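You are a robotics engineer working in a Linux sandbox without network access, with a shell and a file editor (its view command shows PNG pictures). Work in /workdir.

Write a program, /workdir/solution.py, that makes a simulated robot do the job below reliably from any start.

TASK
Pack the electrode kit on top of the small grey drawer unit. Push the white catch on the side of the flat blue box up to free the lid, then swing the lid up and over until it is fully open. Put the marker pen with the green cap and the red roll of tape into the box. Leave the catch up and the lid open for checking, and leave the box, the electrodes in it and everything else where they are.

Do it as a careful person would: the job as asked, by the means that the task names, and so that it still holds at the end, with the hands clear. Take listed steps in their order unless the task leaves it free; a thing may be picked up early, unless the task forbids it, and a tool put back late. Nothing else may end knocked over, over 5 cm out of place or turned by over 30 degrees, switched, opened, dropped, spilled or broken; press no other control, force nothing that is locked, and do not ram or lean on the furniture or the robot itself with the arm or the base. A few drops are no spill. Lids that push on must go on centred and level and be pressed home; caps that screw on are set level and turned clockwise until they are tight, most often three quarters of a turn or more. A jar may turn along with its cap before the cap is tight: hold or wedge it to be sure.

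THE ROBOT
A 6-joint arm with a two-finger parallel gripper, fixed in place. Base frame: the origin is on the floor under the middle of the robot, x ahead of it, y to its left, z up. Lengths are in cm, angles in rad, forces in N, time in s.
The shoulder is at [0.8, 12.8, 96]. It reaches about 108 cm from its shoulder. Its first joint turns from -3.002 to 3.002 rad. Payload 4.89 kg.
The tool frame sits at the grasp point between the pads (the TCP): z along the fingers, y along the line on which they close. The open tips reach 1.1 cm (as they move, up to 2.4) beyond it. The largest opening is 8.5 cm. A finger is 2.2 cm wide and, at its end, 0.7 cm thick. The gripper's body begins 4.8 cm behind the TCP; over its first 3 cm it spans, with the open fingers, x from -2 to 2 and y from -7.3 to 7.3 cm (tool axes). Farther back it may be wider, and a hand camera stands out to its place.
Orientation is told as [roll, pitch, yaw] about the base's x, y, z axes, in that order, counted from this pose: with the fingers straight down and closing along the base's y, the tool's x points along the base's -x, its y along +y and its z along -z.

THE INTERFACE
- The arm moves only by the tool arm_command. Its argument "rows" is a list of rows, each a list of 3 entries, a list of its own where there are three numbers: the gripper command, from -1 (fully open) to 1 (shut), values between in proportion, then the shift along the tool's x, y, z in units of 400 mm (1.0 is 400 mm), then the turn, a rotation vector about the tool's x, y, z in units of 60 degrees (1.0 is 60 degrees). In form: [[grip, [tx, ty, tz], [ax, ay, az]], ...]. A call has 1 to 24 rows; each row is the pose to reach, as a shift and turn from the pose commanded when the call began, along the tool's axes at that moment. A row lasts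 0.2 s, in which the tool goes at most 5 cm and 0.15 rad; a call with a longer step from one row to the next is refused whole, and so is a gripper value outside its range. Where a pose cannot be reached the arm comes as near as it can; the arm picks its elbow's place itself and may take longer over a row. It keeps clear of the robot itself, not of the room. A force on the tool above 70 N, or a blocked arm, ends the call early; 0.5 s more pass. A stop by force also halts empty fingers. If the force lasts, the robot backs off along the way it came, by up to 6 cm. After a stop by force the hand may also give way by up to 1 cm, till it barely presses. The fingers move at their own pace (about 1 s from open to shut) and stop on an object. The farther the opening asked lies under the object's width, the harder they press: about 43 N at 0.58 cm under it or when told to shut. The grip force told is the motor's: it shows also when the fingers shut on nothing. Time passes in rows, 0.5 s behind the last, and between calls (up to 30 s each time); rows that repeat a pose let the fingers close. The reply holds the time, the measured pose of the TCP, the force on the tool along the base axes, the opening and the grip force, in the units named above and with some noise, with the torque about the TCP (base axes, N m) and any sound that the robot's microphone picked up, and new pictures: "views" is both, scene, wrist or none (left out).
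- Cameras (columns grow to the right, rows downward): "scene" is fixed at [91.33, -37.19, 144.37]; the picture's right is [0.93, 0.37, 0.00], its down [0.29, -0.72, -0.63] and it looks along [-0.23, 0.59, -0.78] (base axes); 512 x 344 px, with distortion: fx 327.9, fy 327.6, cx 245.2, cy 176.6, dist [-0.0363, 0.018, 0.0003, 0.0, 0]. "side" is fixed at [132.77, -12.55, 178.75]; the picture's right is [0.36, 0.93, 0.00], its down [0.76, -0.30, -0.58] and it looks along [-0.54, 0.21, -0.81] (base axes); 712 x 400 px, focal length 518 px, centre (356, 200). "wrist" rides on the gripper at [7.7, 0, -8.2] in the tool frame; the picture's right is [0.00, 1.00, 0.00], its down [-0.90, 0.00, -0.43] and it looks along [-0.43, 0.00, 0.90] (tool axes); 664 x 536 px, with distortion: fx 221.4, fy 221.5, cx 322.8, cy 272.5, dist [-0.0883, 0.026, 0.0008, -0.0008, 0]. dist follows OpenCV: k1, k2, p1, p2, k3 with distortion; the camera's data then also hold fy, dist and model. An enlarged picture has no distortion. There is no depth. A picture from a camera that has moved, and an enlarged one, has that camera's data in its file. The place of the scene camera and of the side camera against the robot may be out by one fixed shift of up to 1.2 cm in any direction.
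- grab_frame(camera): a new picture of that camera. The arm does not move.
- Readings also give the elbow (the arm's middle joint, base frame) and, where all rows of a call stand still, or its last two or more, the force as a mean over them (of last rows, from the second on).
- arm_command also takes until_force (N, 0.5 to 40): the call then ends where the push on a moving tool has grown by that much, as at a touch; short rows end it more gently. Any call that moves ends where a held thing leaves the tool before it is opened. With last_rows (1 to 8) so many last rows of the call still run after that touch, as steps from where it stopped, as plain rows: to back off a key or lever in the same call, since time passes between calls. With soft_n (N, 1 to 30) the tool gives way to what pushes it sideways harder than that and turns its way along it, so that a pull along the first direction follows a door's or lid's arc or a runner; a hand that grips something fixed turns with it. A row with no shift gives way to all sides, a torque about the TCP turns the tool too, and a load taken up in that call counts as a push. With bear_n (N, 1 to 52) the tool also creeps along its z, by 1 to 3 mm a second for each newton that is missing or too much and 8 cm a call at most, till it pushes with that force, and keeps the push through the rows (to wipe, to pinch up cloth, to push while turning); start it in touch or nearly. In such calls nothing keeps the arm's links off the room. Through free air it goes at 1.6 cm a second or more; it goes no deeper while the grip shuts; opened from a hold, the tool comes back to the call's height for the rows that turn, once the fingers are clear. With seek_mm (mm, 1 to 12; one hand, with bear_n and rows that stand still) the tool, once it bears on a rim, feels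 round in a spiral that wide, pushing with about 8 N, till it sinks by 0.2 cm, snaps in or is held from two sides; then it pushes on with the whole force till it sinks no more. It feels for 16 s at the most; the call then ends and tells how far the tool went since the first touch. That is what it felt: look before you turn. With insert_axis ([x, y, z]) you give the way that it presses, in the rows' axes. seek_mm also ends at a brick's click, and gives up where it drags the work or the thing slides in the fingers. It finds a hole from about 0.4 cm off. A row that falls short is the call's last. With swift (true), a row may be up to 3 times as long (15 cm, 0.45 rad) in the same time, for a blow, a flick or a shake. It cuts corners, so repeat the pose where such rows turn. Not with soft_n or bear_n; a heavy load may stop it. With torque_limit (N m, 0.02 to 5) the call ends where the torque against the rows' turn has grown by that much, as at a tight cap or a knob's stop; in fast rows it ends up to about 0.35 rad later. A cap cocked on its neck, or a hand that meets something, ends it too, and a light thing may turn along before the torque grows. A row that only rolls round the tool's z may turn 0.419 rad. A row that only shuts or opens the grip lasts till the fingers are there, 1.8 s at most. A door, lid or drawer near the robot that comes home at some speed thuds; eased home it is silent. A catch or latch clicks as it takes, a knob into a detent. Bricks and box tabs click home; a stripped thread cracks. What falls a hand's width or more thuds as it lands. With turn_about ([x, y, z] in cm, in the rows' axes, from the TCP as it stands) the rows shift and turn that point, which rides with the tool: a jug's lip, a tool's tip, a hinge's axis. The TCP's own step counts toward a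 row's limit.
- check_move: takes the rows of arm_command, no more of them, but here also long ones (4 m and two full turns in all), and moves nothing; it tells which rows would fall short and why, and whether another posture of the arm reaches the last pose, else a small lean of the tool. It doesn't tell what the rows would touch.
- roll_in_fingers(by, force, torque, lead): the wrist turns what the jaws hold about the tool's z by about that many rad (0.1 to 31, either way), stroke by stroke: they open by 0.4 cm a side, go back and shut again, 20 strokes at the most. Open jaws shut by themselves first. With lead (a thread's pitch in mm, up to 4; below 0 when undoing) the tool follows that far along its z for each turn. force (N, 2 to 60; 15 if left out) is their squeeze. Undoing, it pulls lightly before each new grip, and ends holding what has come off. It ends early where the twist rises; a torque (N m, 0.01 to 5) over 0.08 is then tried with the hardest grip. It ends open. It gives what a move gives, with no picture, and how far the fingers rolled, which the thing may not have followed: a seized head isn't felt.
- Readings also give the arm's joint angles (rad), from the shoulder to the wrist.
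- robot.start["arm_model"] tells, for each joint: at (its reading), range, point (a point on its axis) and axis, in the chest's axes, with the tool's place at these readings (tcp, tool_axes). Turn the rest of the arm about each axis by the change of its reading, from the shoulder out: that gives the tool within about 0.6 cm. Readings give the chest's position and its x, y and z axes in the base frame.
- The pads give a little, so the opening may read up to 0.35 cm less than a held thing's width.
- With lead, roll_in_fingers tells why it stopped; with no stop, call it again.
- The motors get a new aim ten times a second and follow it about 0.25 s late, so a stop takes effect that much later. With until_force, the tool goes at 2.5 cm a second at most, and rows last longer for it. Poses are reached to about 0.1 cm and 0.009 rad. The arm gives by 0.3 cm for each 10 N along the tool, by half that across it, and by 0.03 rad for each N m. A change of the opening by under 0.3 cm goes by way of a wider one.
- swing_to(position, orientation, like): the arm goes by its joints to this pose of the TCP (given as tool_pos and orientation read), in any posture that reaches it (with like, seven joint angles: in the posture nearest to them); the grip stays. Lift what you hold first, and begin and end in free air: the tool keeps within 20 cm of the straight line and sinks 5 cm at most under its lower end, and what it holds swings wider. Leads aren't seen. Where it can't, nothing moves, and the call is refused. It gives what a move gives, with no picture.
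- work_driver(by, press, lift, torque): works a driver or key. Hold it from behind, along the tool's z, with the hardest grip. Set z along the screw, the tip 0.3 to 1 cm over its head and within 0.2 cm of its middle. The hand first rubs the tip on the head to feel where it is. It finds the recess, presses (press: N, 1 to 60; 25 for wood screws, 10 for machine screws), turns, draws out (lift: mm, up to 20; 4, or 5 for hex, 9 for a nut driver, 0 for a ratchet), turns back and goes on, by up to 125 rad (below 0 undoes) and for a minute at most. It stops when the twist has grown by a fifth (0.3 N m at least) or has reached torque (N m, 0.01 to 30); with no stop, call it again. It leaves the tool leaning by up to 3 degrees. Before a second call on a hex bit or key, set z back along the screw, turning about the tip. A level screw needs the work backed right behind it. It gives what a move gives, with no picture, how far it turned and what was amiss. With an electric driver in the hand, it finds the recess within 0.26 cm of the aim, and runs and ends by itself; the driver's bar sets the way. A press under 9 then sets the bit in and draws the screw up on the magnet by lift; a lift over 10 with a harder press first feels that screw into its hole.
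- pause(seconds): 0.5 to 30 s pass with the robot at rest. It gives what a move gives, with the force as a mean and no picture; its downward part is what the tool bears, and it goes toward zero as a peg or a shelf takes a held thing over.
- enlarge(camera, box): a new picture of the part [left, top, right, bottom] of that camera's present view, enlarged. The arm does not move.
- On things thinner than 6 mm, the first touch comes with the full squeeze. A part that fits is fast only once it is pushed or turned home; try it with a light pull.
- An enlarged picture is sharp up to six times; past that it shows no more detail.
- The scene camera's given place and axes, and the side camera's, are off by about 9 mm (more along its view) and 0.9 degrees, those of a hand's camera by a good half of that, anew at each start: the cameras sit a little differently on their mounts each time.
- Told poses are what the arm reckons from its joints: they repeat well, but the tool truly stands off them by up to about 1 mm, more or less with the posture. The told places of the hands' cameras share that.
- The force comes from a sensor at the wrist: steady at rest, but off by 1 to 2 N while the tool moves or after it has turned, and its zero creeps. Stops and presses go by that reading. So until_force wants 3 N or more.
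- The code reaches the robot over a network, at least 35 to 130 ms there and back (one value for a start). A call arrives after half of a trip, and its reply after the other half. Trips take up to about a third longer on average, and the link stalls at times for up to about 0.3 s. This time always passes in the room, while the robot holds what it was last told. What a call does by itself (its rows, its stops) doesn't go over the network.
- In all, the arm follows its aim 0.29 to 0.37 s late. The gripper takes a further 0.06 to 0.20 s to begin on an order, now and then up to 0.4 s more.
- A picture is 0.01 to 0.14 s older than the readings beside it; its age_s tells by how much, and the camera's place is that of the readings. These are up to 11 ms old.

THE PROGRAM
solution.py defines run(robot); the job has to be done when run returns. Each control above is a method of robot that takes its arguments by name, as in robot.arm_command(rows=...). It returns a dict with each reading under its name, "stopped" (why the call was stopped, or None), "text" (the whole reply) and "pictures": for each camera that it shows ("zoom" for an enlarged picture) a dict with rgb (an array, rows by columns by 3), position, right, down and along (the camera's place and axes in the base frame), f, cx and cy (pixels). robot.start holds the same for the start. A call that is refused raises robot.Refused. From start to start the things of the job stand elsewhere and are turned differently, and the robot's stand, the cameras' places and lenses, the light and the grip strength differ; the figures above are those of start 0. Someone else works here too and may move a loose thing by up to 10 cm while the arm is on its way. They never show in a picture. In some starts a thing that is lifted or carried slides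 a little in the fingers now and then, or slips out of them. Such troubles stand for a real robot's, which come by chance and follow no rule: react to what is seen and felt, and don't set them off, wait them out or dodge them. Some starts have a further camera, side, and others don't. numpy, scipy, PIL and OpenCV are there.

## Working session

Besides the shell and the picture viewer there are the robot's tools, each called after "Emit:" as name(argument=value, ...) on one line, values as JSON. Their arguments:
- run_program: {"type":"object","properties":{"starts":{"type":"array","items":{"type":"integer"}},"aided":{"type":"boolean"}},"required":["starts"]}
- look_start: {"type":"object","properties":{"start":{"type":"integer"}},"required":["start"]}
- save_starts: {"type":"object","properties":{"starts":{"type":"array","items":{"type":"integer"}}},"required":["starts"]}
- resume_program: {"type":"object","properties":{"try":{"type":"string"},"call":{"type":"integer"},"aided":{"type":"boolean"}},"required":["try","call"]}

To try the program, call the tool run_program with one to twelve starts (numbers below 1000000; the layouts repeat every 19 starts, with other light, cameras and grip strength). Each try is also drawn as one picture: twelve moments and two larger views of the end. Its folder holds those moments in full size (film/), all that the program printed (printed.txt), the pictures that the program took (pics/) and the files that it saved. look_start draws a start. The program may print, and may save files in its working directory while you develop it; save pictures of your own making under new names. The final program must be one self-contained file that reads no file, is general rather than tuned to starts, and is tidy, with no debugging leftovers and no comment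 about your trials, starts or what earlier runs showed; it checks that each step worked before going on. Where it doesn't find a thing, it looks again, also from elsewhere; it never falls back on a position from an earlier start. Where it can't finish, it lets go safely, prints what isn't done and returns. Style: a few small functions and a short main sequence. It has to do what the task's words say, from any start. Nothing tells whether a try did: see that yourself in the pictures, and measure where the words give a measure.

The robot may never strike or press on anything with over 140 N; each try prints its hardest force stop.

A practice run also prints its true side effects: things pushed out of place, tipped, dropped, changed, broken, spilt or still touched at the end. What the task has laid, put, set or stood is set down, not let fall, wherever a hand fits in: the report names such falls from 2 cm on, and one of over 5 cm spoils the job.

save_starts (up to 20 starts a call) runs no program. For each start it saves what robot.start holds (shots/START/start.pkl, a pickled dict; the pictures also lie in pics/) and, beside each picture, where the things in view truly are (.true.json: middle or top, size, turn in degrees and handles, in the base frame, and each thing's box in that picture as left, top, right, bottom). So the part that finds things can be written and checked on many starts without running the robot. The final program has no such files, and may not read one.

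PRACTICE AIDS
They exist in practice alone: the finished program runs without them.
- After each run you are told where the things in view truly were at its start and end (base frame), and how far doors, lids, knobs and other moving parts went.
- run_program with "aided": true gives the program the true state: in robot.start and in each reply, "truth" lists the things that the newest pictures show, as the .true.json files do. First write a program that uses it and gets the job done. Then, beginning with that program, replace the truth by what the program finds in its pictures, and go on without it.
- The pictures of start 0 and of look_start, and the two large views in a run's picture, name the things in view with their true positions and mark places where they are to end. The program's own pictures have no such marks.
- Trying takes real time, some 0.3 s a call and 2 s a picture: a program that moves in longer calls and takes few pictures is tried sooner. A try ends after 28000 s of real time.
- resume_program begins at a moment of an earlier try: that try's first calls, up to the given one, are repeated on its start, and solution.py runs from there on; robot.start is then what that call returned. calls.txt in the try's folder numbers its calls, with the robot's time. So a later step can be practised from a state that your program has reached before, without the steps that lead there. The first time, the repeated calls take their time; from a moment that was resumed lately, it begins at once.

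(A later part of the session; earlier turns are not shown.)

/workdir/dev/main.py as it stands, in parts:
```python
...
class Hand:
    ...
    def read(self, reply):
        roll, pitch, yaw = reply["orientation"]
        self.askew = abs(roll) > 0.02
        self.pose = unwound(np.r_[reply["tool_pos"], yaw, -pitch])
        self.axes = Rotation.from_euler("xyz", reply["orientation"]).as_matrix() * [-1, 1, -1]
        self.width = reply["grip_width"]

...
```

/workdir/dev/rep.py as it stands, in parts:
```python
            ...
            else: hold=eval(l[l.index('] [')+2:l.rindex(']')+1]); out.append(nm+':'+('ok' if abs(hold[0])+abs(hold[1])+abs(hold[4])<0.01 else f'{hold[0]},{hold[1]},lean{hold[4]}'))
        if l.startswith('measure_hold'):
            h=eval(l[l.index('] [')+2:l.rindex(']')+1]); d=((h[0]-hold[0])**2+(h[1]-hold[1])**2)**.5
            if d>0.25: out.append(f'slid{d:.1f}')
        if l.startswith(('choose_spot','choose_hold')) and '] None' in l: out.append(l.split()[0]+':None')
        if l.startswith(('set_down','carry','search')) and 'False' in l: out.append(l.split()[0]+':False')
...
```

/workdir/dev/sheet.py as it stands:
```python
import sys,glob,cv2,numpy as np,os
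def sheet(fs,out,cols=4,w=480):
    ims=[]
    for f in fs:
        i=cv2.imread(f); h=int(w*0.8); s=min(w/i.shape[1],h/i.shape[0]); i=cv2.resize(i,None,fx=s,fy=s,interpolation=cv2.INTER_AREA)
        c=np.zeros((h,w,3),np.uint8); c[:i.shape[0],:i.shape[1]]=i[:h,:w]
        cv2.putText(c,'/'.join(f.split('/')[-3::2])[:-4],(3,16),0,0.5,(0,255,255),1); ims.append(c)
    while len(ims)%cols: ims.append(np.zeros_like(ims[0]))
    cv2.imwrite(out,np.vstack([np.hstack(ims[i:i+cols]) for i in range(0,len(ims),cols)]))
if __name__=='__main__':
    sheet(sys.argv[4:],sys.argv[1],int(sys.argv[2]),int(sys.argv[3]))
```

```bash
cd /workdir/dev && (OMP_NUM_THREADS=1 python3 mc.py 6 1 0 1 2 3 4 5 6 7 8 > mc_a.txt 2>&1 & OMP_NUM_THREADS=1 python3 mc.py 6 1 9 10 11 12 13 14 15 16 17 18 > mc_b.txt 2>&1; wait); cat mc_a.txt mc_b.txt
```

```text
0 mark 0 [77.7 -2.8] h0.0/l0/w1.7 gap7.3 spot-2.6,-2.6 z6 n3 0.4s
0 tape 0 [ 86.7 -11.2] h0.0/l0/w6.2 gap5.7 spot2.5,-2.6 z6 n2 1.9s
0 tape 2 [94.2 -7.6] h0.4/l14/w6.2 gap1.6 spot2.5,-2.6 z9 n3 2.7s
1 mark 0 [ 77.2 -10.7] h0.0/l0/w1.7 gap5.3 spot-2.6,-2.6 z6 n2 0.3s
1 tape 0 [ 85.3 -20.6] h0.0/l0/w6.2 gap2.9 spot2.5,-2.6 z6 n3 2.1s
2 mark 0 [65.1 -2.7] h0.0/l0/w1.7 gap0.4 spot-2.6,-2.6 z6 n3 0.4s
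2 mark 1 [60.8  3.4] NOHOLD 0.2s
2 mark 2 [60.9 -4.3] h0.0/l0/w1.7 gap4.1 spot-2.6,-2.6 z8 n2 0.9s
2 mark 3 [60.9 -5.2] h0.0/l0/w1.7 gap4.6 spot-2.6,-2.6 z8 n2 0.9s
2 mark 4 [59.6 -0.8] h0.3/l-7/w1.7 gap2.0 spot-2.6,-2.6 z9 n2 0.7s
2 mark 5 [60.1 -0.6] h0.3/l-7/w1.7 gap2.2 spot-2.6,-2.6 z9 n2 0.7s
2 tape 0 [ 72. -15.] h0.0/l0/w6.2 gap3.3 spot2.5,-2.6 z6 n2 1.6s
3 mark 0 [59.   7.1] h0.0/l0/w1.7 gap7.5 spot-2.6,-2.6 z6 n2 0.2s
3 tape 0 [97.4  8.6] h2.4/l-14/w1.7 gap1.3 spot2.5,-2.6 z23 n2 3.0s
3 tape 1 [103.4  13.2] h2.5/l-21/w1.7 gap0.4 spot2.5,-2.6 z23 n3 5.9s
3 tape 2 [95.8 14.1] h0.2/l-7/w6.2 gap1.4 spot2.0,-2.6 z23 n2 3.3s
3 tape 3 [101.    1.6] NOHOLD 0.4s
3 tape 4 [103.8  10.2] h2.5/l-21/w1.7 gap0.8 spot2.5,-2.6 z23 n2 4.5s
3 tape 5 [100.3  14.2] h2.4/l-14/w1.7 gap1.1 spot2.0,-2.6 z23 n2 4.0s
4 mark 0 [77.3 -4.2] h0.0/l0/w1.7 gap2.5 spot-2.6,-2.6 z6 n2 0.3s
4 mark 1 [73.9 -0.8] h0.0/l0/w1.7 gap2.2 spot-2.6,-2.6 z8 n2 1.0s
4 mark 2 [70.6  2.2] h0.6/l14/w1.7 gap1.8 spot-2.6,-2.6 z8 n2 0.7s
4 mark 3 [70.8  1.3] h0.6/l-14/w1.7 gap1.9 spot-2.6,-2.6 z8 n2 1.0s
4 tape 0 [ 89.8 -15.1] h0.0/l0/w6.2 gap1.8 spot2.5,-2.6 z6 n2 2.2s
5 mark 0 [76.9 -0.3] h0.0/l0/w1.7 gap3.5 spot-2.6,-2.6 z6 n3 0.3s
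5 mark 2 [69.1  5.5] h0.0/l0/w1.7 gap3.5 spot-2.6,-2.6 z8 n2 1.0s
5 mark 5 [72.4  7.4] h0.3/l7/w1.7 gap1.5 spot-2.6,-2.6 z9 n2 0.7s
5 tape 0 [84.3 -9.9] h0.0/l0/w6.2 gap4.7 spot2.5,-2.6 z6 n2 1.7s
6 mark 0 [67.9 -5.2] h0.0/l0/w1.7 gap6.8 spot-2.6,-2.6 z6 n2 0.2s
6 tape 0 [ 82.  -15.3] h0.0/l0/w6.2 gap5.3 spot2.5,-2.6 z6 n2 1.8s
7 mark 0 [62.5  4.1] h0.0/l0/w1.7 gap4.6 spot-2.6,-2.6 z6 n3 0.8s
7 tape 0 [ 92.3 -11.5] h0.2/l7/w6.2 gap1.8 spot2.5,-2.6 z8 n3 2.7s
8 mark 0 [68.1 12.9] h0.0/l0/w1.7 gap6.9 spot-2.6,-2.6 z6 n2 0.3s
8 tape 0 [ 83.1 -11.7] h0.0/l0/w6.2 gap1.5 spot2.5,-2.6 z6 n3 2.1s
2 108
9 mark 0 [70.6  3. ] h0.0/l0/w1.7 gap4.0 spot-2.6,-2.6 z6 n3 0.5s
9 tape 0 [ 89.9 -15.9] h0.0/l0/w6.2 gap2.0 spot2.5,-2.6 z9 n3 3.4s
9 tape 1 [ 93.2 -20. ] h0.0/l0/w6.2 gap4.5 spot2.5,-2.6 z13 n2 2.9s
9 tape 2 [ 98.  -12.1] h0.7/l21/w6.2 gap1.3 spot2.5,-2.6 z13 n2 2.6s
10 mark 0 [ 48.4 -37.1] h0.0/l0/w1.7 gap6.2 spot-2.6,-2.6 z6 n3 0.5s
10 tape 0 [ 48.3 -80.5] h2.3/l7/w1.7 gap0.9 spot2.5,-2.6 z13 n3 2.7s
10 tape 1 [ 53.7 -74.1] h2.3/l-7/w1.7 gap0.8 spot2.5,-2.6 z13 n3 3.2s
10 tape 2 [ 55.2 -75.4] h2.3/l7/w1.7 gap1.6 spot2.5,-2.6 z13 n3 2.6s
10 tape 3 [ 53.3 -77.7] h2.3/l7/w1.7 gap1.9 ROOM-0.4 spot2.5,-2.6 z13 n3 2.4s
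10 tape 4 [ 54.1 -79.8] h0.2/l7/w6.2 gap2.0 spot2.5,-2.6 z13 n3 2.6s
10 tape 5 [ 55.5 -83. ] h2.4/l14/w1.7 gap1.6 spot2.5,-2.6 z13 n3 2.9s
11 mark 0 [76.2 -1.4] h0.0/l0/w1.7 gap5.5 spot-2.6,-2.6 z6 n3 0.4s
11 tape 0 [ 90.1 -14.8] h0.2/l7/w6.2 gap2.4 spot2.5,-2.6 z8 n3 4.2s
12 mark 0 [73.4  3.1] h0.0/l0/w1.7 gap2.6 spot-2.6,-2.6 z6 n2 0.3s
12 tape 0 [ 86.3 -11.9] h0.0/l0/w6.2 gap4.4 spot2.5,-2.6 z6 n3 1.8s
13 mark 0 [76.6 -9.3] h0.0/l0/w1.7 gap4.2 spot-2.6,-2.6 z6 n3 0.3s
13 mark 5 [83.7 -5.9] h2.4/l-14/w1.7 gap0.6 spot-2.6,-2.6 z17 n3 0.7s
13 tape 0 [ 83.9 -19.4] h0.0/l0/w6.2 gap2.7 spot2.5,-2.6 z6 n3 1.4s
14 mark 0 [ 83.7 -11.2] h0.0/l0/w1.7 gap2.0 spot-2.6,-2.6 z6 n3 0.7s
14 tape 0 [91.7 -7.3] h0.0/l0/w6.2 gap1.5 spot2.5,-2.6 z6 n3 1.9s
14 tape 3 [90.5 -3.3] h0.0/l0/w6.2 gap1.5 spot2.5,-2.6 z17 n3 2.9s
14 tape 5 [87.6 -1.4] h0.0/l0/w6.2 gap2.2 spot2.5,-2.6 z17 n3 2.2s
15 mark 0 [74.6 -0.8] h0.0/l0/w1.7 gap3.6 spot-2.6,-2.6 z6 n2 0.3s
15 tape 0 [ 85.1 -12. ] h0.0/l0/w6.2 gap2.3 spot2.5,-2.6 z13 n2 2.4s
15 tape 2 [88.7 -7.3] h0.7/l21/w6.2 gap1.6 spot2.5,-2.6 z13 n2 2.7s
15 tape 3 [85.1 -7.4] h0.4/l14/w6.2 gap1.7 spot2.5,-2.6 z9 n3 3.2s
15 tape 5 [85.5 -7. ] h0.4/l14/w6.2 gap1.6 spot2.5,-2.6 z9 n3 3.1s
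16 mark 0 [65.1  6. ] h0.3/l-7/w1.7 gap1.4 spot-2.6,-2.6 z9 n2 1.0s
16 mark 1 [68.9  8.2] h0.0/l0/w1.7 gap0.3 spot-2.6,-2.6 z8 n2 0.8s
16 tape 0 [ 85.  -10.2] h0.0/l0/w6.2 gap1.7 spot2.5,-2.6 z6 n3 2.4s
16 tape 1 [94.2 -9.7] h0.4/l14/w6.2 gap1.5 spot2.5,-2.6 z13 n2 2.5s
16 tape 2 [89.5 -9. ] h0.7/l21/w6.2 gap2.0 spot2.5,-2.6 z8 n3 2.7s
16 tape 3 [ 91.3 -12.1] h0.0/l0/w6.2 gap1.5 spot2.5,-2.6 z13 n2 2.6s
16 tape 4 [ 89.8 -12.4] h0.0/l0/w6.2 gap1.9 spot2.5,-2.6 z13 n2 2.6s
16 tape 5 [ 89.4 -13.1] h0.0/l0/w6.2 gap1.5 spot2.5,-2.6 z13 n2 2.2s
17 mark 0 [73.4  2.7] h0.0/l0/w1.7 gap2.4 spot-2.6,-2.6 z8 n2 0.8s
17 mark 3 [78.2  3.9] NOHOLD 0.2s
17 tape 0 [ 88.4 -15. ] h0.0/l0/w6.2 gap2.8 spot2.5,-2.6 z6 n3 2.4s
17 tape 4 [ 93.3 -11.7] h0.4/l14/w6.2 gap1.9 spot2.5,-2.6 z9 n3 2.4s
17 tape 5 [ 92.5 -14. ] h0.0/l0/w6.2 gap1.9 spot2.5,-2.6 z13 n2 1.8s
18 mark 0 [66.7 -2.2] h0.3/l7/w1.7 gap1.8 spot-2.6,-2.6 z6 n3 0.3s
18 mark 4 [68.4  1.9] NOHOLD 0.2s
18 mark 5 [73.3 -3.6] h3.9/l21/w1.7 gap1.9 spot-2.1,-2.6 z17 n3 0.9s
18 tape 0 [ 82.7 -14.8] h0.0/l0/w6.2 gap2.0 spot2.5,-2.6 z17 n3 3.5s
18 tape 3 [ 79.3 -11.6] h0.0/l0/w6.2 gap2.8 spot2.5,-2.6 z23 n2 2.0s
18 tape 5 [81.9 -6. ] h0.7/l21/w6.2 gap1.5 spot2.5,-2.6 z13 n3 2.3s
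3 120
```

```bash
cd /workdir/dev && python3 - <<'E'
s=open('rep.py').read()
s=s.replace("""        if l.startswith('measure_hold'):
            h=eval(l[l.index('] [')+2:l.rindex(']')+1]); d=((h[0]-hold[0])**2+(h[1]-hold[1])**2)**.5
            if d>0.25: out.append(f'slid{d:.1f}')
""","""        if l.startswith('choose_hold') and '] None' not in l: hold=eval(l[l.index('] [')+2:l.rindex(']')+1])[0]
        if l.startswith('measure_hold'):
            h=eval(l[l.index('] [')+2:l.rindex(']')+1]); d=((h[0]-hold[0])**2+(h[1]-hold[1])**2)**.5
            if d>0.25: out.append(f'slid{d:.1f}')
""")
open('rep.py','w').write(s)
E
python3 rep.py 012
```

```text
012_start12 0/-2 0/90 105/88 105/86 105/88 | mark:ok tape:ok
012_start16 0/-2 0/94 102/90 102/90 102/92 | mark:0.29,0.0,lean-0.12 tape:ok
012_start17 0/-4 0/94 102/92 102/92 105/92 | mark:ok tape:ok
012_start18 0/0 0/92 102/90 102/90 102/90 | mark:ok tape:ok slid0.5
012_start22 0/0 0/88 105/88 102/92 102/92 0/88 105/90 105/86 | mark:ok tape:MISS #70:the forearm leant on something, up to 15 N'] slid0.3 tape:-1.21,-2.13,lean0.37 #73:heard: thud'] set_down:False set_down:False slid0.3 set_down:False tape:-2.28,0.65,lean0.24
012_start29 0/-4 0/94 105/88 102/92 102/90 | mark:ok tape:1.57,1.7,lean0.12
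012_start33 0/-2 0/90 102/88 102/88 102/88 | mark:ok tape:ok
012_start5 0/-6 0/94 102/94 102/92 105/90 | mark:ok tape:ok
```

```bash
cd /workdir && cat dev/main.py dev/shim.py > solution.py && python3 -c "import solution"
```

```text
(no output)
```

Emit:
run_program(starts=[22,41,48,40,56,47,52,53], aided=true)

```text
start 22: the program ran to its end; ended at 179 s after 80 calls; force stops 0; side effects: none; picture: runs/013_start22/film.png
truly, at the start (base frame, cm): electrode box catch middle [75.2, 33.0, 65.6], turned to -0.0 degrees (shut 0.0, open 90.0); electrode box lid middle [76.2, 23.2, 64.6], turned to -0.0 degrees (shut 0.0, open 105.0); marker pen middle [59.0, 7.1, 60.9], turned -45.0 degrees; electrode box middle [75.7, 23.7, 62.5], turned 47.0 degrees; insulating tape middle [97.4, 8.6, 60.9], turned 153.0 degrees
truly, at the end (base frame, cm): electrode box catch middle [75.7, 32.9, 65.6], turned to 88.1 degrees (shut 0.0, open 90.0); electrode box lid middle [83.9, 16.4, 71.4], turned to 105.0 degrees (shut 0.0, open 105.0); marker pen middle [73.2, 22.4, 61.3], turned 48.0 degrees; electrode box middle [76.4, 23.2, 62.5], turned 48.0 degrees; insulating tape middle [76.9, 19.2, 61.3], turned 148.0 degrees; snap electrode middle [80.9, 27.4, 60.8], turned 48.0 degrees; snap electrode middle [78.5, 29.4, 60.8], turned 48.0 degrees; snap electrode middle [83.4, 25.5, 60.8], turned 48.0 degrees; snap electrode middle [80.6, 30.6, 60.8], turned 48.0 degrees; snap electrode middle [83.0, 28.6, 60.8], turned 48.0 degrees; snap electrode middle [85.5, 26.7, 60.8], turned 48.0 degrees; lid middle [90.4, -0.1, 70.6], turned -45.0 degrees; stapler arm middle [97.4, 23.9, 64.1], turned to -0.0 degrees (shut 0.0, open 9.0); stapler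 middle [97.5, 24.0, 61.6], turned -135.0 degrees; washing soda tub middle [90.4, -0.1, 65.4], turned -45.0 degrees; top drawer unit drawer middle [81.5, 8.0, 50.3], slid to 0.0 (shut 0.0, open 45.5)
truly, parts that move: electrode box catch turns from 0 (shut) to 90 (open) degrees: -0 at the start, -0 to 88.1 on the way, 88.1 at the end; electrode box lid turns from 0 (shut) to 105 (open) degrees: -0 at the start, -0 to 105 on the way, 105 at the end; stapler arm turns from 0 (shut) to 9 (open) degrees: -0 at the start, -0 to -0 on the way, -0 at the end; top drawer unit drawer slides from 0 (shut) to 455 (open) mm: 0 at the start, 0 to 0 on the way, 0 at the end; middle drawer unit drawer slides from 0 (shut) to 455 (open) mm: 0 at the start, 0 to 0 on the way, 0 at the end
Done: the catch and the lid are open, and the marker pen and the tape are in the box.

start 41: the program ran to its end; ended at 156 s after 69 calls; force stops 0; side effects: none; picture: runs/013_start41/film.png
truly, at the start (base frame, cm): electrode box catch middle [75.2, 33.0, 65.6], turned to -0.0 degrees (shut 0.0, open 90.0); electrode box lid middle [76.2, 23.2, 64.6], turned to -0.0 degrees (shut 0.0, open 105.0); marker pen middle [59.0, 7.1, 60.9], turned -45.0 degrees; electrode box middle [75.7, 23.7, 62.5], turned 47.0 degrees; insulating tape middle [97.4, 8.6, 60.9], turned 153.0 degrees
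truly, at the end (base frame, cm): electrode box catch middle [75.6, 32.9, 65.6], turned to 88.8 degrees (shut 0.0, open 90.0); electrode box lid middle [83.8, 16.4, 71.4], turned to 105.0 degrees (shut 0.0, open 105.0); marker pen middle [73.3, 22.8, 61.3], turned -132.0 degrees; electrode box middle [76.3, 23.2, 62.5], turned 48.0 degrees; insulating tape middle [76.7, 19.6, 61.3], turned 153.0 degrees; snap electrode middle [80.9, 27.4, 60.8], turned 48.0 degrees; snap electrode middle [78.4, 29.3, 60.8], turned 48.0 degrees; snap electrode middle [83.3, 25.5, 60.8], turned 48.0 degrees; snap electrode middle [80.5, 30.6, 60.8], turned 48.0 degrees; snap electrode middle [82.9, 28.6, 60.8], turned 48.0 degrees; snap electrode middle [85.4, 26.7, 60.8], turned 48.0 degrees; lid middle [90.4, -0.1, 70.6], turned -45.0 degrees; stapler arm middle [97.4, 23.9, 64.1], turned to -0.0 degrees (shut 0.0, open 9.0); stapler middle [97.5, 24.0, 61.6], turned -135.0 degrees; washing soda tub middle [90.4, -0.1, 65.4], turned -45.0 degrees; top drawer unit drawer middle [81.5, 8.0, 50.3], slid to 0.0 (shut 0.0, open 45.5)
truly, parts that move: electrode box catch turns from 0 (shut) to 90 (open) degrees: -0 at the start, -0 to 88.8 on the way, 88.8 at the end; electrode box lid turns from 0 (shut) to 105 (open) degrees: -0 at the start, -0 to 105 on the way, 105 at the end; stapler arm turns from 0 (shut) to 9 (open) degrees: -0 at the start, -0 to -0 on the way, -0 at the end; top drawer unit drawer slides from 0 (shut) to 455 (open) mm: 0 at the start, 0 to 0 on the way, 0 at the end; middle drawer unit drawer slides from 0 (shut) to 455 (open) mm: 0 at the start, 0 to 0 on the way, 0 at the end
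Done: the catch and the lid are open, and the marker pen and the tape are in the box.

start 48: the program ran to its end; ended at 154 s after 67 calls; force stops 0; side effects: none; picture: runs/013_start48/film.png
truly, at the start (base frame, cm): electrode box catch middle [56.5, -45.9, 65.6], turned to -0.0 degrees (shut 0.0, open 90.0); electrode box lid middle [57.2, -55.8, 64.6], turned to -0.0 degrees (shut 0.0, open 105.0); marker pen middle [48.4, -37.1, 60.9], turned -84.0 degrees; electrode box middle [56.7, -55.3, 62.5], turned 45.0 degrees; insulating tape middle [48.3, -80.5, 60.9], turned 152.0 degrees
truly, at the end (base frame, cm): electrode box catch middle [56.8, -46.1, 65.6], turned to 87.9 degrees (shut 0.0, open 90.0); electrode box lid middle [64.3, -62.9, 71.4], turned to 105.0 degrees (shut 0.0, open 105.0); marker pen middle [54.0, -56.1, 61.3], turned -135.0 degrees; electrode box middle [57.1, -55.8, 62.5], turned 46.0 degrees; insulating tape middle [57.6, -59.8, 61.3], turned -153.0 degrees; lid middle [43.1, -70.0, 70.6], turned -135.0 degrees; snap electrode middle [61.9, -51.8, 60.8], turned 46.0 degrees; snap electrode middle [59.5, -49.8, 60.8], turned 46.0 degrees; snap electrode middle [64.2, -53.8, 60.8], turned 46.0 degrees; snap electrode middle [61.6, -48.6, 60.8], turned 46.0 degrees; snap electrode middle [64.0, -50.6, 60.8], turned 46.0 degrees; snap electrode middle [66.3, -52.7, 60.8], turned 46.0 degrees; washing soda tub middle [43.1, -70.0, 65.4], turned -135.0 degrees; stapler arm middle [67.1, -77.0, 64.1], turned to -0.0 degrees (shut 0.0, open 9.0); stapler middle [67.2, -77.1, 61.6], turned 135.0 degrees; top drawer unit drawer middle [46.8, -56.8, 50.3], slid to 0.0 (shut 0.0, open 45.5)
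truly, parts that move: electrode box catch turns from 0 (shut) to 90 (open) degrees: -0 at the start, -0 to 87.9 on the way, 87.9 at the end; electrode box lid turns from 0 (shut) to 105 (open) degrees: -0 at the start, -0 to 105 on the way, 105 at the end; stapler arm turns from 0 (shut) to 9 (open) degrees: -0 at the start, -0 to -0 on the way, -0 at the end; top drawer unit drawer slides from 0 (shut) to 455 (open) mm: 0 at the start, 0 to 0 on the way, 0 at the end; middle drawer unit drawer slides from 0 (shut) to 455 (open) mm: 0 at the start, 0 to 0 on the way, 0 at the end
Done: the catch and the lid are open, and the marker pen and the tape are in the box.

start 40: the program ran to its end; ended at 142 s after 67 calls; force stops 0; side effects: none; picture: runs/013_start40/film.png
truly, at the start (base frame, cm): electrode box catch middle [61.3, 6.5, 65.6], turned to -0.0 degrees (shut 0.0, open 90.0); electrode box lid middle [71.2, 7.1, 64.6], turned to -0.0 degrees (shut 0.0, open 105.0); marker pen middle [65.1, -2.7, 60.9], turned 136.0 degrees; electrode box middle [70.7, 6.6, 62.5], turned 135.0 degrees; insulating tape middle [72.0, -15.0, 60.9], turned -133.0 degrees
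truly, at the end (base frame, cm): electrode box catch middle [61.6, 6.9, 65.6], turned to 88.1 degrees (shut 0.0, open 90.0); electrode box lid middle [78.4, 14.3, 71.4], turned to 105.0 degrees (shut 0.0, open 105.0); marker pen middle [71.9, 4.1, 61.3], turned 136.0 degrees; electrode box middle [71.3, 7.1, 62.5], turned 135.0 degrees; insulating tape middle [75.5, 7.6, 61.3], turned -63.0 degrees; lid middle [85.4, -6.9, 70.6], turned -45.0 degrees; snap electrode middle [67.3, 11.9, 60.8], turned 135.0 degrees; snap electrode middle [65.2, 9.5, 60.8], turned 135.0 degrees; snap electrode middle [69.3, 14.3, 60.8], turned 135.0 degrees; snap electrode middle [64.1, 11.7, 60.8], turned 135.0 degrees; snap electrode middle [66.1, 14.0, 60.8], turned 135.0 degrees; snap electrode middle [68.2, 16.4, 60.8], turned 135.0 degrees; washing soda tub middle [85.4, -6.9, 65.4], turned -45.0 degrees; stapler arm middle [92.4, 17.0, 64.1], turned to -0.0 degrees (shut 0.0, open 9.0); stapler middle [92.5, 17.1, 61.6], turned -135.0 degrees; top drawer unit drawer middle [81.5, 0.9, 50.3], slid to 0.0 (shut 0.0, open 45.5)
truly, parts that move: electrode box catch turns from 0 (shut) to 90 (open) degrees: -0 at the start, -0 to 88.1 on the way, 88.1 at the end; electrode box lid turns from 0 (shut) to 105 (open) degrees: -0 at the start, -0 to 105 on the way, 105 at the end; stapler arm turns from 0 (shut) to 9 (open) degrees: -0 at the start, -0 to -0 on the way, -0 at the end; top drawer unit drawer slides from 0 (shut) to 455 (open) mm: 0 at the start, 0 to 0 on the way, 0 at the end; middle drawer unit drawer slides from 0 (shut) to 455 (open) mm: 0 at the start, 0 to 0 on the way, 0 at the end
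Done: the catch and the lid are open, and the marker pen and the tape are in the box.

start 56: the program ran to its end; ended at 165 s after 68 calls; force stops 0; side effects: none; picture: runs/013_start56/film.png
truly, at the start (base frame, cm): electrode box catch middle [78.8, 21.9, 65.6], turned to -0.0 degrees (shut 0.0, open 90.0); electrode box lid middle [77.4, 12.1, 64.6], turned to -0.0 degrees (shut 0.0, open 105.0); marker pen middle [66.7, -2.2, 60.9], turned 131.0 degrees; electrode box middle [77.1, 12.7, 62.5], turned 33.0 degrees; insulating tape middle [82.7, -14.8, 60.9], turned -31.0 degrees
truly, at the end (base frame, cm): electrode box catch middle [79.0, 21.7, 65.6], turned to 88.1 degrees (shut 0.0, open 90.0); electrode box lid middle [82.9, 3.8, 71.4], turned to 105.0 degrees (shut 0.0, open 105.0); marker pen middle [73.9, 12.4, 61.3], turned -146.0 degrees; electrode box middle [77.3, 12.2, 62.5], turned 34.0 degrees; insulating tape middle [77.0, 7.9, 61.3], turned -74.0 degrees; snap electrode middle [82.8, 15.1, 60.8], turned 34.0 degrees; snap electrode middle [80.9, 17.6, 60.8], turned 34.0 degrees; snap electrode middle [84.7, 12.6, 60.8], turned 34.0 degrees; snap electrode middle [83.2, 18.3, 60.8], turned 34.0 degrees; snap electrode middle [85.1, 15.8, 60.8], turned 34.0 degrees; snap electrode middle [87.0, 13.3, 60.8], turned 34.0 degrees; lid middle [94.0, -8.5, 70.6], turned -45.0 degrees; stapler arm middle [101.0, 15.5, 64.1], turned to -0.0 degrees (shut 0.0, open 9.0); stapler middle [101.1, 15.6, 61.6], turned -135.0 degrees; washing soda tub middle [94.0, -8.5, 65.4], turned -45.0 degrees; top drawer unit drawer middle [85.0, 4.4, 50.3], slid to 0.0 (shut 0.0, open 45.5)
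truly, parts that move: electrode box catch turns from 0 (shut) to 90 (open) degrees: -0 at the start, -0 to 88.1 on the way, 88.1 at the end; electrode box lid turns from 0 (shut) to 105 (open) degrees: -0 at the start, -0 to 105 on the way, 105 at the end; stapler arm turns from 0 (shut) to 9 (open) degrees: -0 at the start, -0 to -0 on the way, -0 at the end; top drawer unit drawer slides from 0 (shut) to 455 (open) mm: 0 at the start, 0 to 0 on the way, 0 at the end; middle drawer unit drawer slides from 0 (shut) to 455 (open) mm: 0 at the start, 0 to 0 on the way, 0 at the end; left supply cupboard door turns from 0 (shut) to 108 (open) degrees: 0 at the start, 0 to 0 on the way, 0 at the end
Done: the catch and the lid are open, and the marker pen and the tape are in the box.

start 47: the program ran to its end; ended at 151 s after 68 calls; force stops 0; side effects: none; picture: runs/013_start47/film.png
truly, at the start (base frame, cm): electrode box catch middle [72.3, 13.0, 65.6], turned to -0.0 degrees (shut 0.0, open 90.0); electrode box lid middle [82.2, 12.9, 64.6], turned to -0.0 degrees (shut 0.0, open 105.0); marker pen middle [70.6, 3.0, 60.9], turned -68.0 degrees; electrode box middle [81.6, 12.4, 62.5], turned 130.0 degrees; insulating tape middle [89.9, -15.9, 60.9], turned 143.0 degrees
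truly, at the end (base frame, cm): electrode box catch middle [72.5, 13.4, 65.6], turned to 88.7 degrees (shut 0.0, open 90.0); electrode box lid middle [89.9, 19.4, 71.4], turned to 105.0 degrees (shut 0.0, open 105.0); marker pen middle [82.4, 9.7, 61.3], turned -49.0 degrees; electrode box middle [82.2, 12.8, 62.5], turned 130.0 degrees; insulating tape middle [86.5, 13.1, 61.3], turned 174.0 degrees; lid middle [95.2, -2.5, 70.6], turned -45.0 degrees; snap electrode middle [78.6, 17.9, 60.8], turned 130.0 degrees; snap electrode middle [76.4, 15.7, 60.8], turned 130.0 degrees; snap electrode middle [80.9, 20.1, 60.8], turned 130.0 degrees; snap electrode middle [75.4, 18.0, 60.8], turned 130.0 degrees; snap electrode middle [77.7, 20.1, 60.8], turned 130.0 degrees; snap electrode middle [79.9, 22.3, 60.8], turned 130.0 degrees; washing soda tub middle [95.2, -2.5, 65.4], turned -45.0 degrees; stapler arm middle [102.1, 21.4, 64.1], turned to -0.0 degrees (shut 0.0, open 9.0); stapler middle [102.2, 21.5, 61.6], turned -135.0 degrees; top drawer unit drawer middle [92.1, 4.4, 50.3], slid to 0.0 (shut 0.0, open 45.5)
truly, parts that move: electrode box catch turns from 0 (shut) to 90 (open) degrees: -0 at the start, -0 to 88.7 on the way, 88.7 at the end; electrode box lid turns from 0 (shut) to 105 (open) degrees: -0 at the start, -0 to 105 on the way, 105 at the end; stapler arm turns from 0 (shut) to 9 (open) degrees: -0 at the start, -0 to -0 on the way, -0 at the end; top drawer unit drawer slides from 0 (shut) to 455 (open) mm: 0 at the start, 0 to 0 on the way, 0 at the end; middle drawer unit drawer slides from 0 (shut) to 455 (open) mm: 0 at the start, 0 to 0 on the way, 0 at the end; left supply cupboard door turns from 0 (shut) to 108 (open) degrees: 0 at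 the start, 0 to 0 on the way, 0 at the end
Done: the catch and the lid are open, and the marker pen and the tape are in the box.

start 52: the program ran to its end; ended at 201 s after 89 calls; force stops 0; side effects: none; picture: runs/013_start52/film.png
truly, at the start (base frame, cm): electrode box catch middle [86.8, 32.7, 65.6], turned to -0.0 degrees (shut 0.0, open 90.0); electrode box lid middle [86.0, 22.8, 64.6], turned to -0.0 degrees (shut 0.0, open 105.0); marker pen middle [83.7, -11.2, 60.9], turned 135.0 degrees; electrode box middle [85.6, 23.3, 62.5], turned 37.0 degrees; insulating tape middle [91.7, -7.3, 60.9], turned 175.0 degrees
truly, at the end (base frame, cm): electrode box catch middle [86.9, 32.5, 65.6], turned to 89.0 degrees (shut 0.0, open 90.0); electrode box lid middle [91.9, 14.8, 71.4], turned to 105.0 degrees (shut 0.0, open 105.0); marker pen middle [82.9, 22.4, 61.3], turned -143.0 degrees; electrode box middle [85.8, 22.9, 62.5], turned 37.0 degrees; insulating tape middle [85.7, 18.7, 61.3], turned 128.0 degrees; snap electrode middle [91.1, 26.2, 60.8], turned 37.0 degrees; snap electrode middle [89.0, 28.5, 60.8], turned 37.0 degrees; snap electrode middle [93.1, 23.8, 60.8], turned 37.0 degrees; snap electrode middle [91.3, 29.3, 60.8], turned 37.0 degrees; snap electrode middle [93.3, 27.0, 60.8], turned 37.0 degrees; snap electrode middle [95.4, 24.6, 60.8], turned 37.0 degrees; lid middle [101.2, 3.6, 70.6], turned -45.0 degrees; stapler arm middle [108.2, 27.5, 64.1], turned to -0.0 degrees (shut 0.0, open 9.0); washing soda tub middle [101.2, 3.6, 65.4], turned -45.0 degrees; stapler middle [108.3, 27.6, 61.6], turned -135.0 degrees; top drawer unit drawer middle [88.6, 8.0, 50.3], slid to 0.0 (shut 0.0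, open 45.5)
truly, parts that move: electrode box catch turns from 0 (shut) to 90 (open) degrees: -0 at the start, -0 to 89 on the way, 89 at the end; electrode box lid turns from 0 (shut) to 105 (open) degrees: -0 at the start, -0 to 105 on the way, 105 at the end; stapler arm turns from 0 (shut) to 9 (open) degrees: -0 at the start, -0 to -0 on the way, -0 at the end; top drawer unit drawer slides from 0 (shut) to 455 (open) mm: 0 at the start, 0 to 0 on the way, 0 at the end; middle drawer unit drawer slides from 0 (shut) to 455 (open) mm: 0 at the start, 0 to 0 on the way, 0 at the end; left supply cupboard door turns from 0 (shut) to 108 (open) degrees: 0 at the start, 0 to 0 on the way, 0 at the end
Done: the catch and the lid are open, and the marker pen and the tape are in the box.

start 53: the program ran to its end; ended at 150 s after 67 calls; force stops 0; side effects: none; picture: runs/013_start53/film.png
truly, at the start (base frame, cm): electrode box catch middle [67.7, 19.6, 65.6], turned to -0.0 degrees (shut 0.0, open 90.0); electrode box lid middle [77.6, 19.0, 64.6], turned to -0.0 degrees (shut 0.0, open 105.0); marker pen middle [74.6, -0.8, 60.9], turned -50.0 degrees; electrode box middle [77.1, 18.5, 62.5], turned 127.0 degrees; insulating tape middle [85.1, -12.0, 60.9], turned -12.0 degrees; lid middle [90.4, 2.2, 70.6], turned -45.0 degrees
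truly, at the end (base frame, cm): electrode box catch middle [67.8, 19.8, 65.6], turned to 88.9 degrees (shut 0.0, open 90.0); electrode box lid middle [85.4, 25.0, 71.4], turned to 105.0 degrees (shut 0.0, open 105.0); marker pen middle [77.4, 15.5, 61.3], turned -52.0 degrees; electrode box middle [77.5, 18.8, 62.5], turned 128.0 degrees; insulating tape middle [81.6, 18.7, 61.3], turned 49.0 degrees; lid middle [90.4, 2.2, 70.6], turned -45.0 degrees; snap electrode middle [74.1, 24.0, 60.8], turned 128.0 degrees; snap electrode middle [71.8, 22.0, 60.8], turned 128.0 degrees; snap electrode middle [76.5, 26.1, 60.8], turned 128.0 degrees; snap electrode middle [70.9, 24.2, 60.8], turned 128.0 degrees; snap electrode middle [73.3, 26.3, 60.8], turned 128.0 degrees; snap electrode middle [75.6, 28.3, 60.8], turned 128.0 degrees; washing soda tub middle [90.4, 2.2, 65.4], turned -45.0 degrees; stapler arm middle [97.4, 26.1, 64.1], turned to -0.0 degrees (shut 0.0, open 9.0); stapler middle [97.5, 26.2, 61.6], turned -135.0 degrees; top drawer unit drawer middle [85.0, 11.5, 50.3], slid to 0.0 (shut 0.0, open 45.5)
truly, parts that move: electrode box catch turns from 0 (shut) to 90 (open) degrees: -0 at the start, -0 to 89 on the way, 88.9 at the end; electrode box lid turns from 0 (shut) to 105 (open) degrees: -0 at the start, -0 to 105 on the way, 105 at the end; stapler arm turns from 0 (shut) to 9 (open) degrees: -0 at the start, -0 to -0 on the way, -0 at the end; top drawer unit drawer slides from 0 (shut) to 455 (open) mm: 0 at the start, 0 to 0 on the way, 0 at the end; middle drawer unit drawer slides from 0 (shut) to 455 (open) mm: 0 at the start, 0 to 0 on the way, 0 at the end; left supply cupboard door turns from 0 (shut) to 108 (open) degrees: 0 at the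 start, 0 to 0 on the way, 0 at the end
Done: the catch and the lid are open, and the marker pen and the tape are in the box.
```

```bash
cd /workdir && python3 dev/rep.py 013; grep -v "^   find" runs/013_start52/log.txt | cut -c1-170 | sed -n 20,140p
```

```text
013_start22 0/-2 0/88 105/86 102/88 105/86 105/86 | mark:MISS mark:ok tape:0.9,2.14,lean0.12
013_start40 0/-6 0/92 102/90 102/90 105/88 | mark:ok tape:ok
013_start41 0/0 0/90 102/92 102/90 102/92 | mark:ok tape:-1.65,-1.7,lean-0.24
013_start47 0/-4 0/94 102/90 105/88 105/88 | mark:ok tape:ok
013_start48 0/-4 0/92 102/90 102/88 105/88 | mark:ok tape:-1.7,1.57,lean0.12
013_start52 0/0 0/90 102/92 102/88 105/88 | mark:ok tape:ok
013_start53 0/-4 0/94 105/90 105/92 105/90 | mark:ok tape:ok
013_start56 0/-2 0/90 105/88 102/90 102/86 | mark:ok tape:ok
    #22 t43.3 n1 [86.6, 32.7, 68.02] [-0.002, 0.626] F[-0.4, -0.2, -4.4] w2.21  
free_catch [] None 0.0s
    #23 t45.1 n6 [86.59, 32.7, 84.98] [0.002, 0.627] F[-0.7, -0.4, -4.8] w2.21  
    #24 t49.4 n18 [85.37, 23.46, 89.94] [-0.004, -0.927] F[0.2, 1.0, -0.6] w8.48  
look_at_box [85.96, 22.56, 59.95, 306.86] lid 0 catch 90 contents 0  
    #26 t55.5 n16 [78.44, 32.54, 67.43] [-0.609, -0.927] F[0.3, -1.1, -1.7] w0.0  
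    #27 t58.4 n11 [80.11, 30.46, 63.77] [-0.609, -0.927] F[-0.3, -0.3, 0.0] w0.0 5 
      TRUTH electrode box catch [86.9, 32.5, 65.6] 89.0 
      TRUTH electrode box lid [91.9, 14.8, 71.4] 105.0 
      TRUTH electrode box [85.8, 22.9, 62.5] 37.0 0
    #28 t69.9 n24 [90.56, 16.27, 78.58] [-0.613, -0.932] F[0.3, 0.1, -0.5] w0.0 12 
open_lid [] None 0.0s
    #29 t71.4 n4 [87.86, 19.95, 84.91] [-0.614, -0.927] F[0.0, -0.3, -0.3] w0.0  
    #30 t73.9 n9 [85.43, 23.34, 90.05] [0.002, -0.927] F[0.5, 1.7, 0.9] w8.51  
look_at_box [86.31, 22.19, 59.95, 307.15] lid 102 catch 92 contents 241  
    #32 t79.4 n14 [86.29, 22.23, 89.94] [0.002, 0.248] F[-0.8, 1.3, -1.8] w8.51  
    #35 t84.9 n16 [86.28, 22.19, 97.9] [-0.003, -1.147] F[-0.1, 1.3, 1.1] w8.51  
    #38 t92.6 n24 [86.29, 22.21, 97.97] [-0.001, 1.334] F[-0.6, 0.2, -4.5] w8.51  
    #39 t94.2 n5 [86.37, 22.1, 97.97] [0.002, 1.651] F[-0.5, 0.2, -5.1] w8.51  
    #42 t101.3 n24 [86.31, 22.16, 92.38] [0.005, -0.864] F[-0.2, 1.6, 1.2] w8.51  
    #43 t104.3 n12 [86.33, 22.2, 89.97] [-0.003, -1.946] F[0.1, 2.1, 3.0] w8.51  
    #46 t112.3 n24 [86.29, 22.24, 89.95] [-0.007, 0.585] F[-0.2, 1.0, -3.0] w8.51  
    #47 t116.9 n19 [86.29, 22.14, 89.93] [0.002, 2.443] F[-0.4, 0.3, -6.1] w8.51  
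    #50 t123.7 n23 [86.31, 22.16, 97.93] [-0.003, 0.26] F[-0.4, 1.4, -2.4] w8.51  
search ['marker pen'] True 10.9s
choose_hold ['marker pen'] [[0.0, 0.0, 2.69, 3.14, 0.0], 1.7] 0.1s
    #54 t129.8 n16 [82.68, -13.06, 74.58] [0.009, -0.794] F[0.0, 1.9, 0.6] w8.51  
    #56 t132.3 n1 [82.68, -13.06, 74.6] [0.007, -0.794] F[-0.3, 1.8, 0.5] w3.28  
    #57 t133.5 n3 [83.45, -11.36, 68.59] [-0.006, -0.785] F[-0.3, 1.3, 0.7] w3.28  
    #58 t136.8 n13 [83.54, -11.31, 62.69] [0.005, -0.794] F[0.1, 0.0, -0.1] w3.28 6 
    #59 t138.1 n1 [83.54, -11.31, 62.69] [0.005, -0.794] F[0.2, 0.0, -0.1] w1.68  
measure_hold ['marker pen'] [-0.0, -0.0, 2.69, 3.14, 0.0] 0.2s
pick ['marker pen'] [0.0, 0.0, 2.69, 3.14, 0.0] 1.1s
choose_spot ['marker pen'] [82.97, 22.29, 63.04, 0.65, 0.0] 0.1s
      TRUTH marker pen [80.3, 19.4, 66.8] -143.0 1
    #61 t144.4 n24 [80.34, 19.27, 68.56] [-0.004, 0.648] F[-0.1, -0.3, -4.4] w1.63  
      TRUTH marker pen [82.9, 22.4, 66.9] -143.0 0
    #62 t145.7 n3 [82.95, 22.28, 68.71] [-0.002, 0.65] F[-0.2, -0.5, -4.3] w1.63  
carry ['marker pen'] True 0.4s
measure_hold ['marker pen'] [0.1, -0.0, 2.69, 3.14, 0.0] 0.2s
choose_spot ['marker pen'] [82.89, 22.23, 63.04, 0.65, 0.0] 0.2s
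      TRUTH marker pen [82.9, 22.4, 66.8] -143.0 0
    #64 t147.4 n3 [82.9, 22.22, 68.62] [-0.001, 0.648] F[-0.4, 0.0, -4.3] w1.63  
carry ['marker pen'] True 0.0s
      TRUTH marker pen [82.8, 22.4, 62.5] -143.0 0
    #65 t150.1 n10 [82.87, 22.21, 64.27] [-0.002, 0.649] F[-0.3, -0.2, -0.1] w1.63 4 
      TRUTH marker pen [82.9, 22.4, 61.3] -143.0 0
    #66 t153.0 n13 [82.94, 22.22, 63.11] [0.0, 0.649] F[0.2, 0.0, 0.3] w1.63 4 ["stopped in row 11: the force on the tool changed by as much as was asked; the commanded p
set_down [] True 0.0s
put_in_box ['marker pen'] None 1.0s
    #67 t154.2 n1 [82.83, 22.29, 63.09] [0.009, 0.648] F[0.3, -0.1, 0.0] w2.24  
    #68 t156.5 n8 [82.99, 22.33, 84.9] [0.006, 0.648] F[0.1, -0.1, -0.7] w2.24  
    #69 t160.8 n18 [85.71, 23.01, 89.99] [0.0, -0.92] F[0.3, 0.8, 3.5] w8.51  
look_at_box [86.19, 22.27, 59.95, 307.55] lid 102 catch 88 contents 606  
    #71 t166.6 n12 [91.63, -7.44, 90.06] [0.0, -0.084] F[-0.4, 0.7, 1.6] w8.51  
search ['tape'] True 1.1s
choose_hold ['tape'] [[0.0, 0.0, 2.12, 1.57, 0.0], 6.2] 0.4s
    #73 t170.4 n8 [91.7, -7.3, 74.09] [-0.002, -0.075] F[0.3, 0.5, 1.7] w8.51  
    #75 t171.8 n1 [91.7, -7.3, 74.1] [-0.002, -0.075] F[0.3, 0.6, 1.7] w7.84  
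    #76 t173.1 n3 [91.67, -7.29, 68.07] [-0.002, -0.085] F[0.2, 0.4, 1.8] w7.84  
    #77 t176.4 n13 [91.72, -7.32, 62.0] [-0.002, -0.084] F[0.2, 0.4, 0.5] w7.84 6 
      TRUTH insulating tape [91.7, -7.3, 61.0] 175.0 0
    #78 t178.5 n1 [91.71, -7.33, 62.01] [0.002, -0.086] F[0.3, 0.0, -0.1] w6.21  
measure_hold ['tape'] [0.0, 0.0, 2.12, 1.57, 0.0] 0.2s
pick ['tape'] [0.0, 0.0, 2.12, 1.57, 0.0] 1.0s
choose_spot ['tape'] [85.66, 18.7, 62.47, -0.92, 0.0] 1.1s
      TRUTH insulating tape [77.8, 12.9, 67.0] 128.0 0
    #80 t186.3 n24 [77.76, 12.87, 68.09] [0.002, -0.915] F[0.4, 0.9, 1.4] w6.21  
      TRUTH insulating tape [85.6, 18.8, 67.0] 128.0 0
    #81 t188.1 n6 [85.62, 18.82, 68.07] [0.002, -0.915] F[0.5, 0.4, 1.5] w6.21  
carry ['tape'] True 0.6s
measure_hold ['tape'] [0.0, 0.0, 2.12, 1.57, 0.0] 0.1s
choose_spot ['tape'] [85.66, 18.7, 62.47, -0.92, 0.0] 1.0s
      TRUTH insulating tape [85.7, 18.6, 67.1] 128.0 0
    #83 t190.6 n3 [85.72, 18.59, 68.17] [0.002, -0.915] F[0.3, 0.6, 1.8] w6.21  
carry ['tape'] True 0.0s
      TRUTH insulating tape [85.7, 18.7, 62.5] 128.0 1
    #84 t193.3 n10 [85.67, 18.7, 63.6] [-0.003, -0.914] F[0.4, -0.2, -0.5] w6.21 4 
      TRUTH insulating tape [85.7, 18.7, 61.4] 128.0 0
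    #85 t195.9 n12 [85.67, 18.74, 62.45] [-0.006, -0.915] F[-0.2, 0.3, 0.1] w6.21 4 ["stopped in row 10: the force on the tool changed by as much as was asked; the comman
set_down [] True 0.0s
put_in_box ['tape'] None 3.0s
      TRUTH insulating tape [85.7, 18.7, 61.3] 128.0 0
    #86 t197.0 n1 [85.67, 18.74, 62.44] [-0.006, -0.915] F[0.2, 0.3, 0.1] w6.88  
    #87 t199.2 n8 [85.63, 18.82, 84.93] [-0.006, -0.915] F[-0.1, 0.1, -0.5] w6.88  
    #88 t200.9 n5 [85.56, 23.0, 89.92] [0.003, -0.915] F[-0.1, -0.2, -0.3] w8.51  
look_at_box [86.18, 22.38, 59.95, 307.21] lid 105 catch 88 contents 1105  
```

```bash
cd /workdir && grep -n "find green\|search\|^look_at_box\|calibrate" runs/013_start52/log.txt | cut -c1-170; ls runs/013_start52/pics | head -60; grep -n "find green" runs/011_start14/log.txt | head
```

```text
10:calibrate [86.04, 22.68, 59.95, 306.71] lid 0 catch 0 contents 0 [-0.52, 0.1, 1.0, -0.01, 0.0, -0.0] True
12:   find green 140 0.53 [83.69, -11.51, 59.95, 134.75] 0.3s
19:   find green 140 0.23 [78.81, -13.41, 59.95, 266.74] 0.4s
21:look_at_box [85.99, 22.65, 59.95, 306.87] lid 0 catch 0 contents 0  
38:   find green 140 0.34 [78.92, -13.42, 59.95, 267.83] 0.4s
40:look_at_box [85.96, 22.56, 59.95, 306.86] lid 0 catch 90 contents 0  
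52:   find green 140 0.31 [78.95, -13.43, 59.95, 267.41] 0.4s
54:look_at_box [86.31, 22.19, 59.95, 307.15] lid 102 catch 92 contents 241  
56:   find green 140 0.0 None 0.0s
60:   find green 140 0.47 [83.68, -11.51, 59.95, 134.59] 0.4s
65:   find green 140 0.43 [83.64, -11.43, 59.95, 134.59] 0.3s
69:   find green 140 0.35 [83.47, -11.71, 59.95, 130.42] 0.3s
75:   find green 140 0.0 None 0.0s
79:   find green 140 0.06 [82.44, -7.34, 59.95, 162.41] 0.3s
85:   find green 140 0.36 [79.98, -13.4, 59.95, 273.9] 0.3s
89:   find green 140 0.35 [79.88, -13.64, 59.95, 273.54] 0.2s
95:   find green 140 0.0 None 0.0s
99:   find green 140 0.35 [83.72, -11.28, 59.95, 135.88] 0.4s
104:   find green 140 0.0 None 0.0s
108:   find green 140 0.44 [83.58, -11.52, 59.95, 133.95] 0.3s
112:   find green 140 0.75 [82.77, -13.11, 59.95, 134.8] 0.4s
113:search ['marker pen'] True 10.9s
116:   find green 140 0.66 [83.51, -11.34, 59.95, 134.78] 0.7s
145:   find green 140 0.75 [82.95, 22.22, 59.95, 216.88] 0.6s
147:look_at_box [86.19, 22.27, 59.95, 307.55] lid 102 catch 88 contents 606  
149:   find green 140 0.0 [79.07, 13.36, 59.95, 94.53] 0.2s
153:search ['tape'] True 1.1s
187:   find green 140 0.73 [82.92, 22.25, 59.95, 217.0] 0.3s
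189:look_at_box [86.18, 22.38, 59.95, 307.21] lid 105 catch 88 contents 1105  
000_scene.json
000_scene.png
000_side.json
000_side.png
000_wrist.json
000_wrist.png
001_scene.json
001_scene.png
002_wrist.json
002_wrist.png
003_side.json
003_side.png
006_zoom.json
006_zoom.png
008_zoom.json
008_zoom.png
011_zoom.json
011_zoom.png
013_zoom.json
013_zoom.png
016_zoom.json
016_zoom.png
018_zoom.json
018_zoom.png
021_zoom.json
021_zoom.png
032_zoom.json
032_zoom.png
040_zoom.json
040_zoom.png
043_zoom.json
043_zoom.png
044_wrist.json
044_wrist.png
047_zoom.json
047_zoom.png
048_wrist.json
048_wrist.png
052_zoom.json
052_zoom.png
053_wrist.json
053_wrist.png
057_zoom.json
057_zoom.png
058_wrist.json
058_wrist.png
062_zoom.json
062_zoom.png
063_wrist.json
063_wrist.png
066_zoom.json
066_zoom.png
067_wrist.json
067_wrist.png
068_scene.json
068_scene.png
070_zoom.json
070_zoom.png
076_zoom.json
076_zoom.png
12:   find green 140 0.61 [83.65, -11.4, 59.97, 134.45] 0.3s
19:   find green 140 0.35 [82.41, -13.07, 59.97, 294.05] 0.3s
35:   find green 140 0.33 [83.16, -11.8, 59.97, 306.85] 0.2s
49:   find green 140 0.35 [82.01, -12.5, 59.97, 294.73] 0.5s
53:   find green 140 0.73 [83.54, -11.27, 59.97, 134.65] 0.4s
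60:   find green 140 0.68 [83.64, -11.29, 59.97, 134.6] 0.8s
88:   find green 140 0.76 [82.78, 22.85, 59.97, 217.59] 0.3s
95:   find green 140 0.29 [76.58, 13.26, 59.97, 255.22] 0.6s
140:   find green 140 0.77 [82.78, 22.86, 59.97, 217.6] 0.4s
```

```bash
cd /workdir && python3 dev/sheet.py v/a.png 3 500 runs/013_start52/pics/{018_zoom,044_wrist,067_wrist,068_scene,070_zoom,000_side}.png
```

```text
(no output)
```

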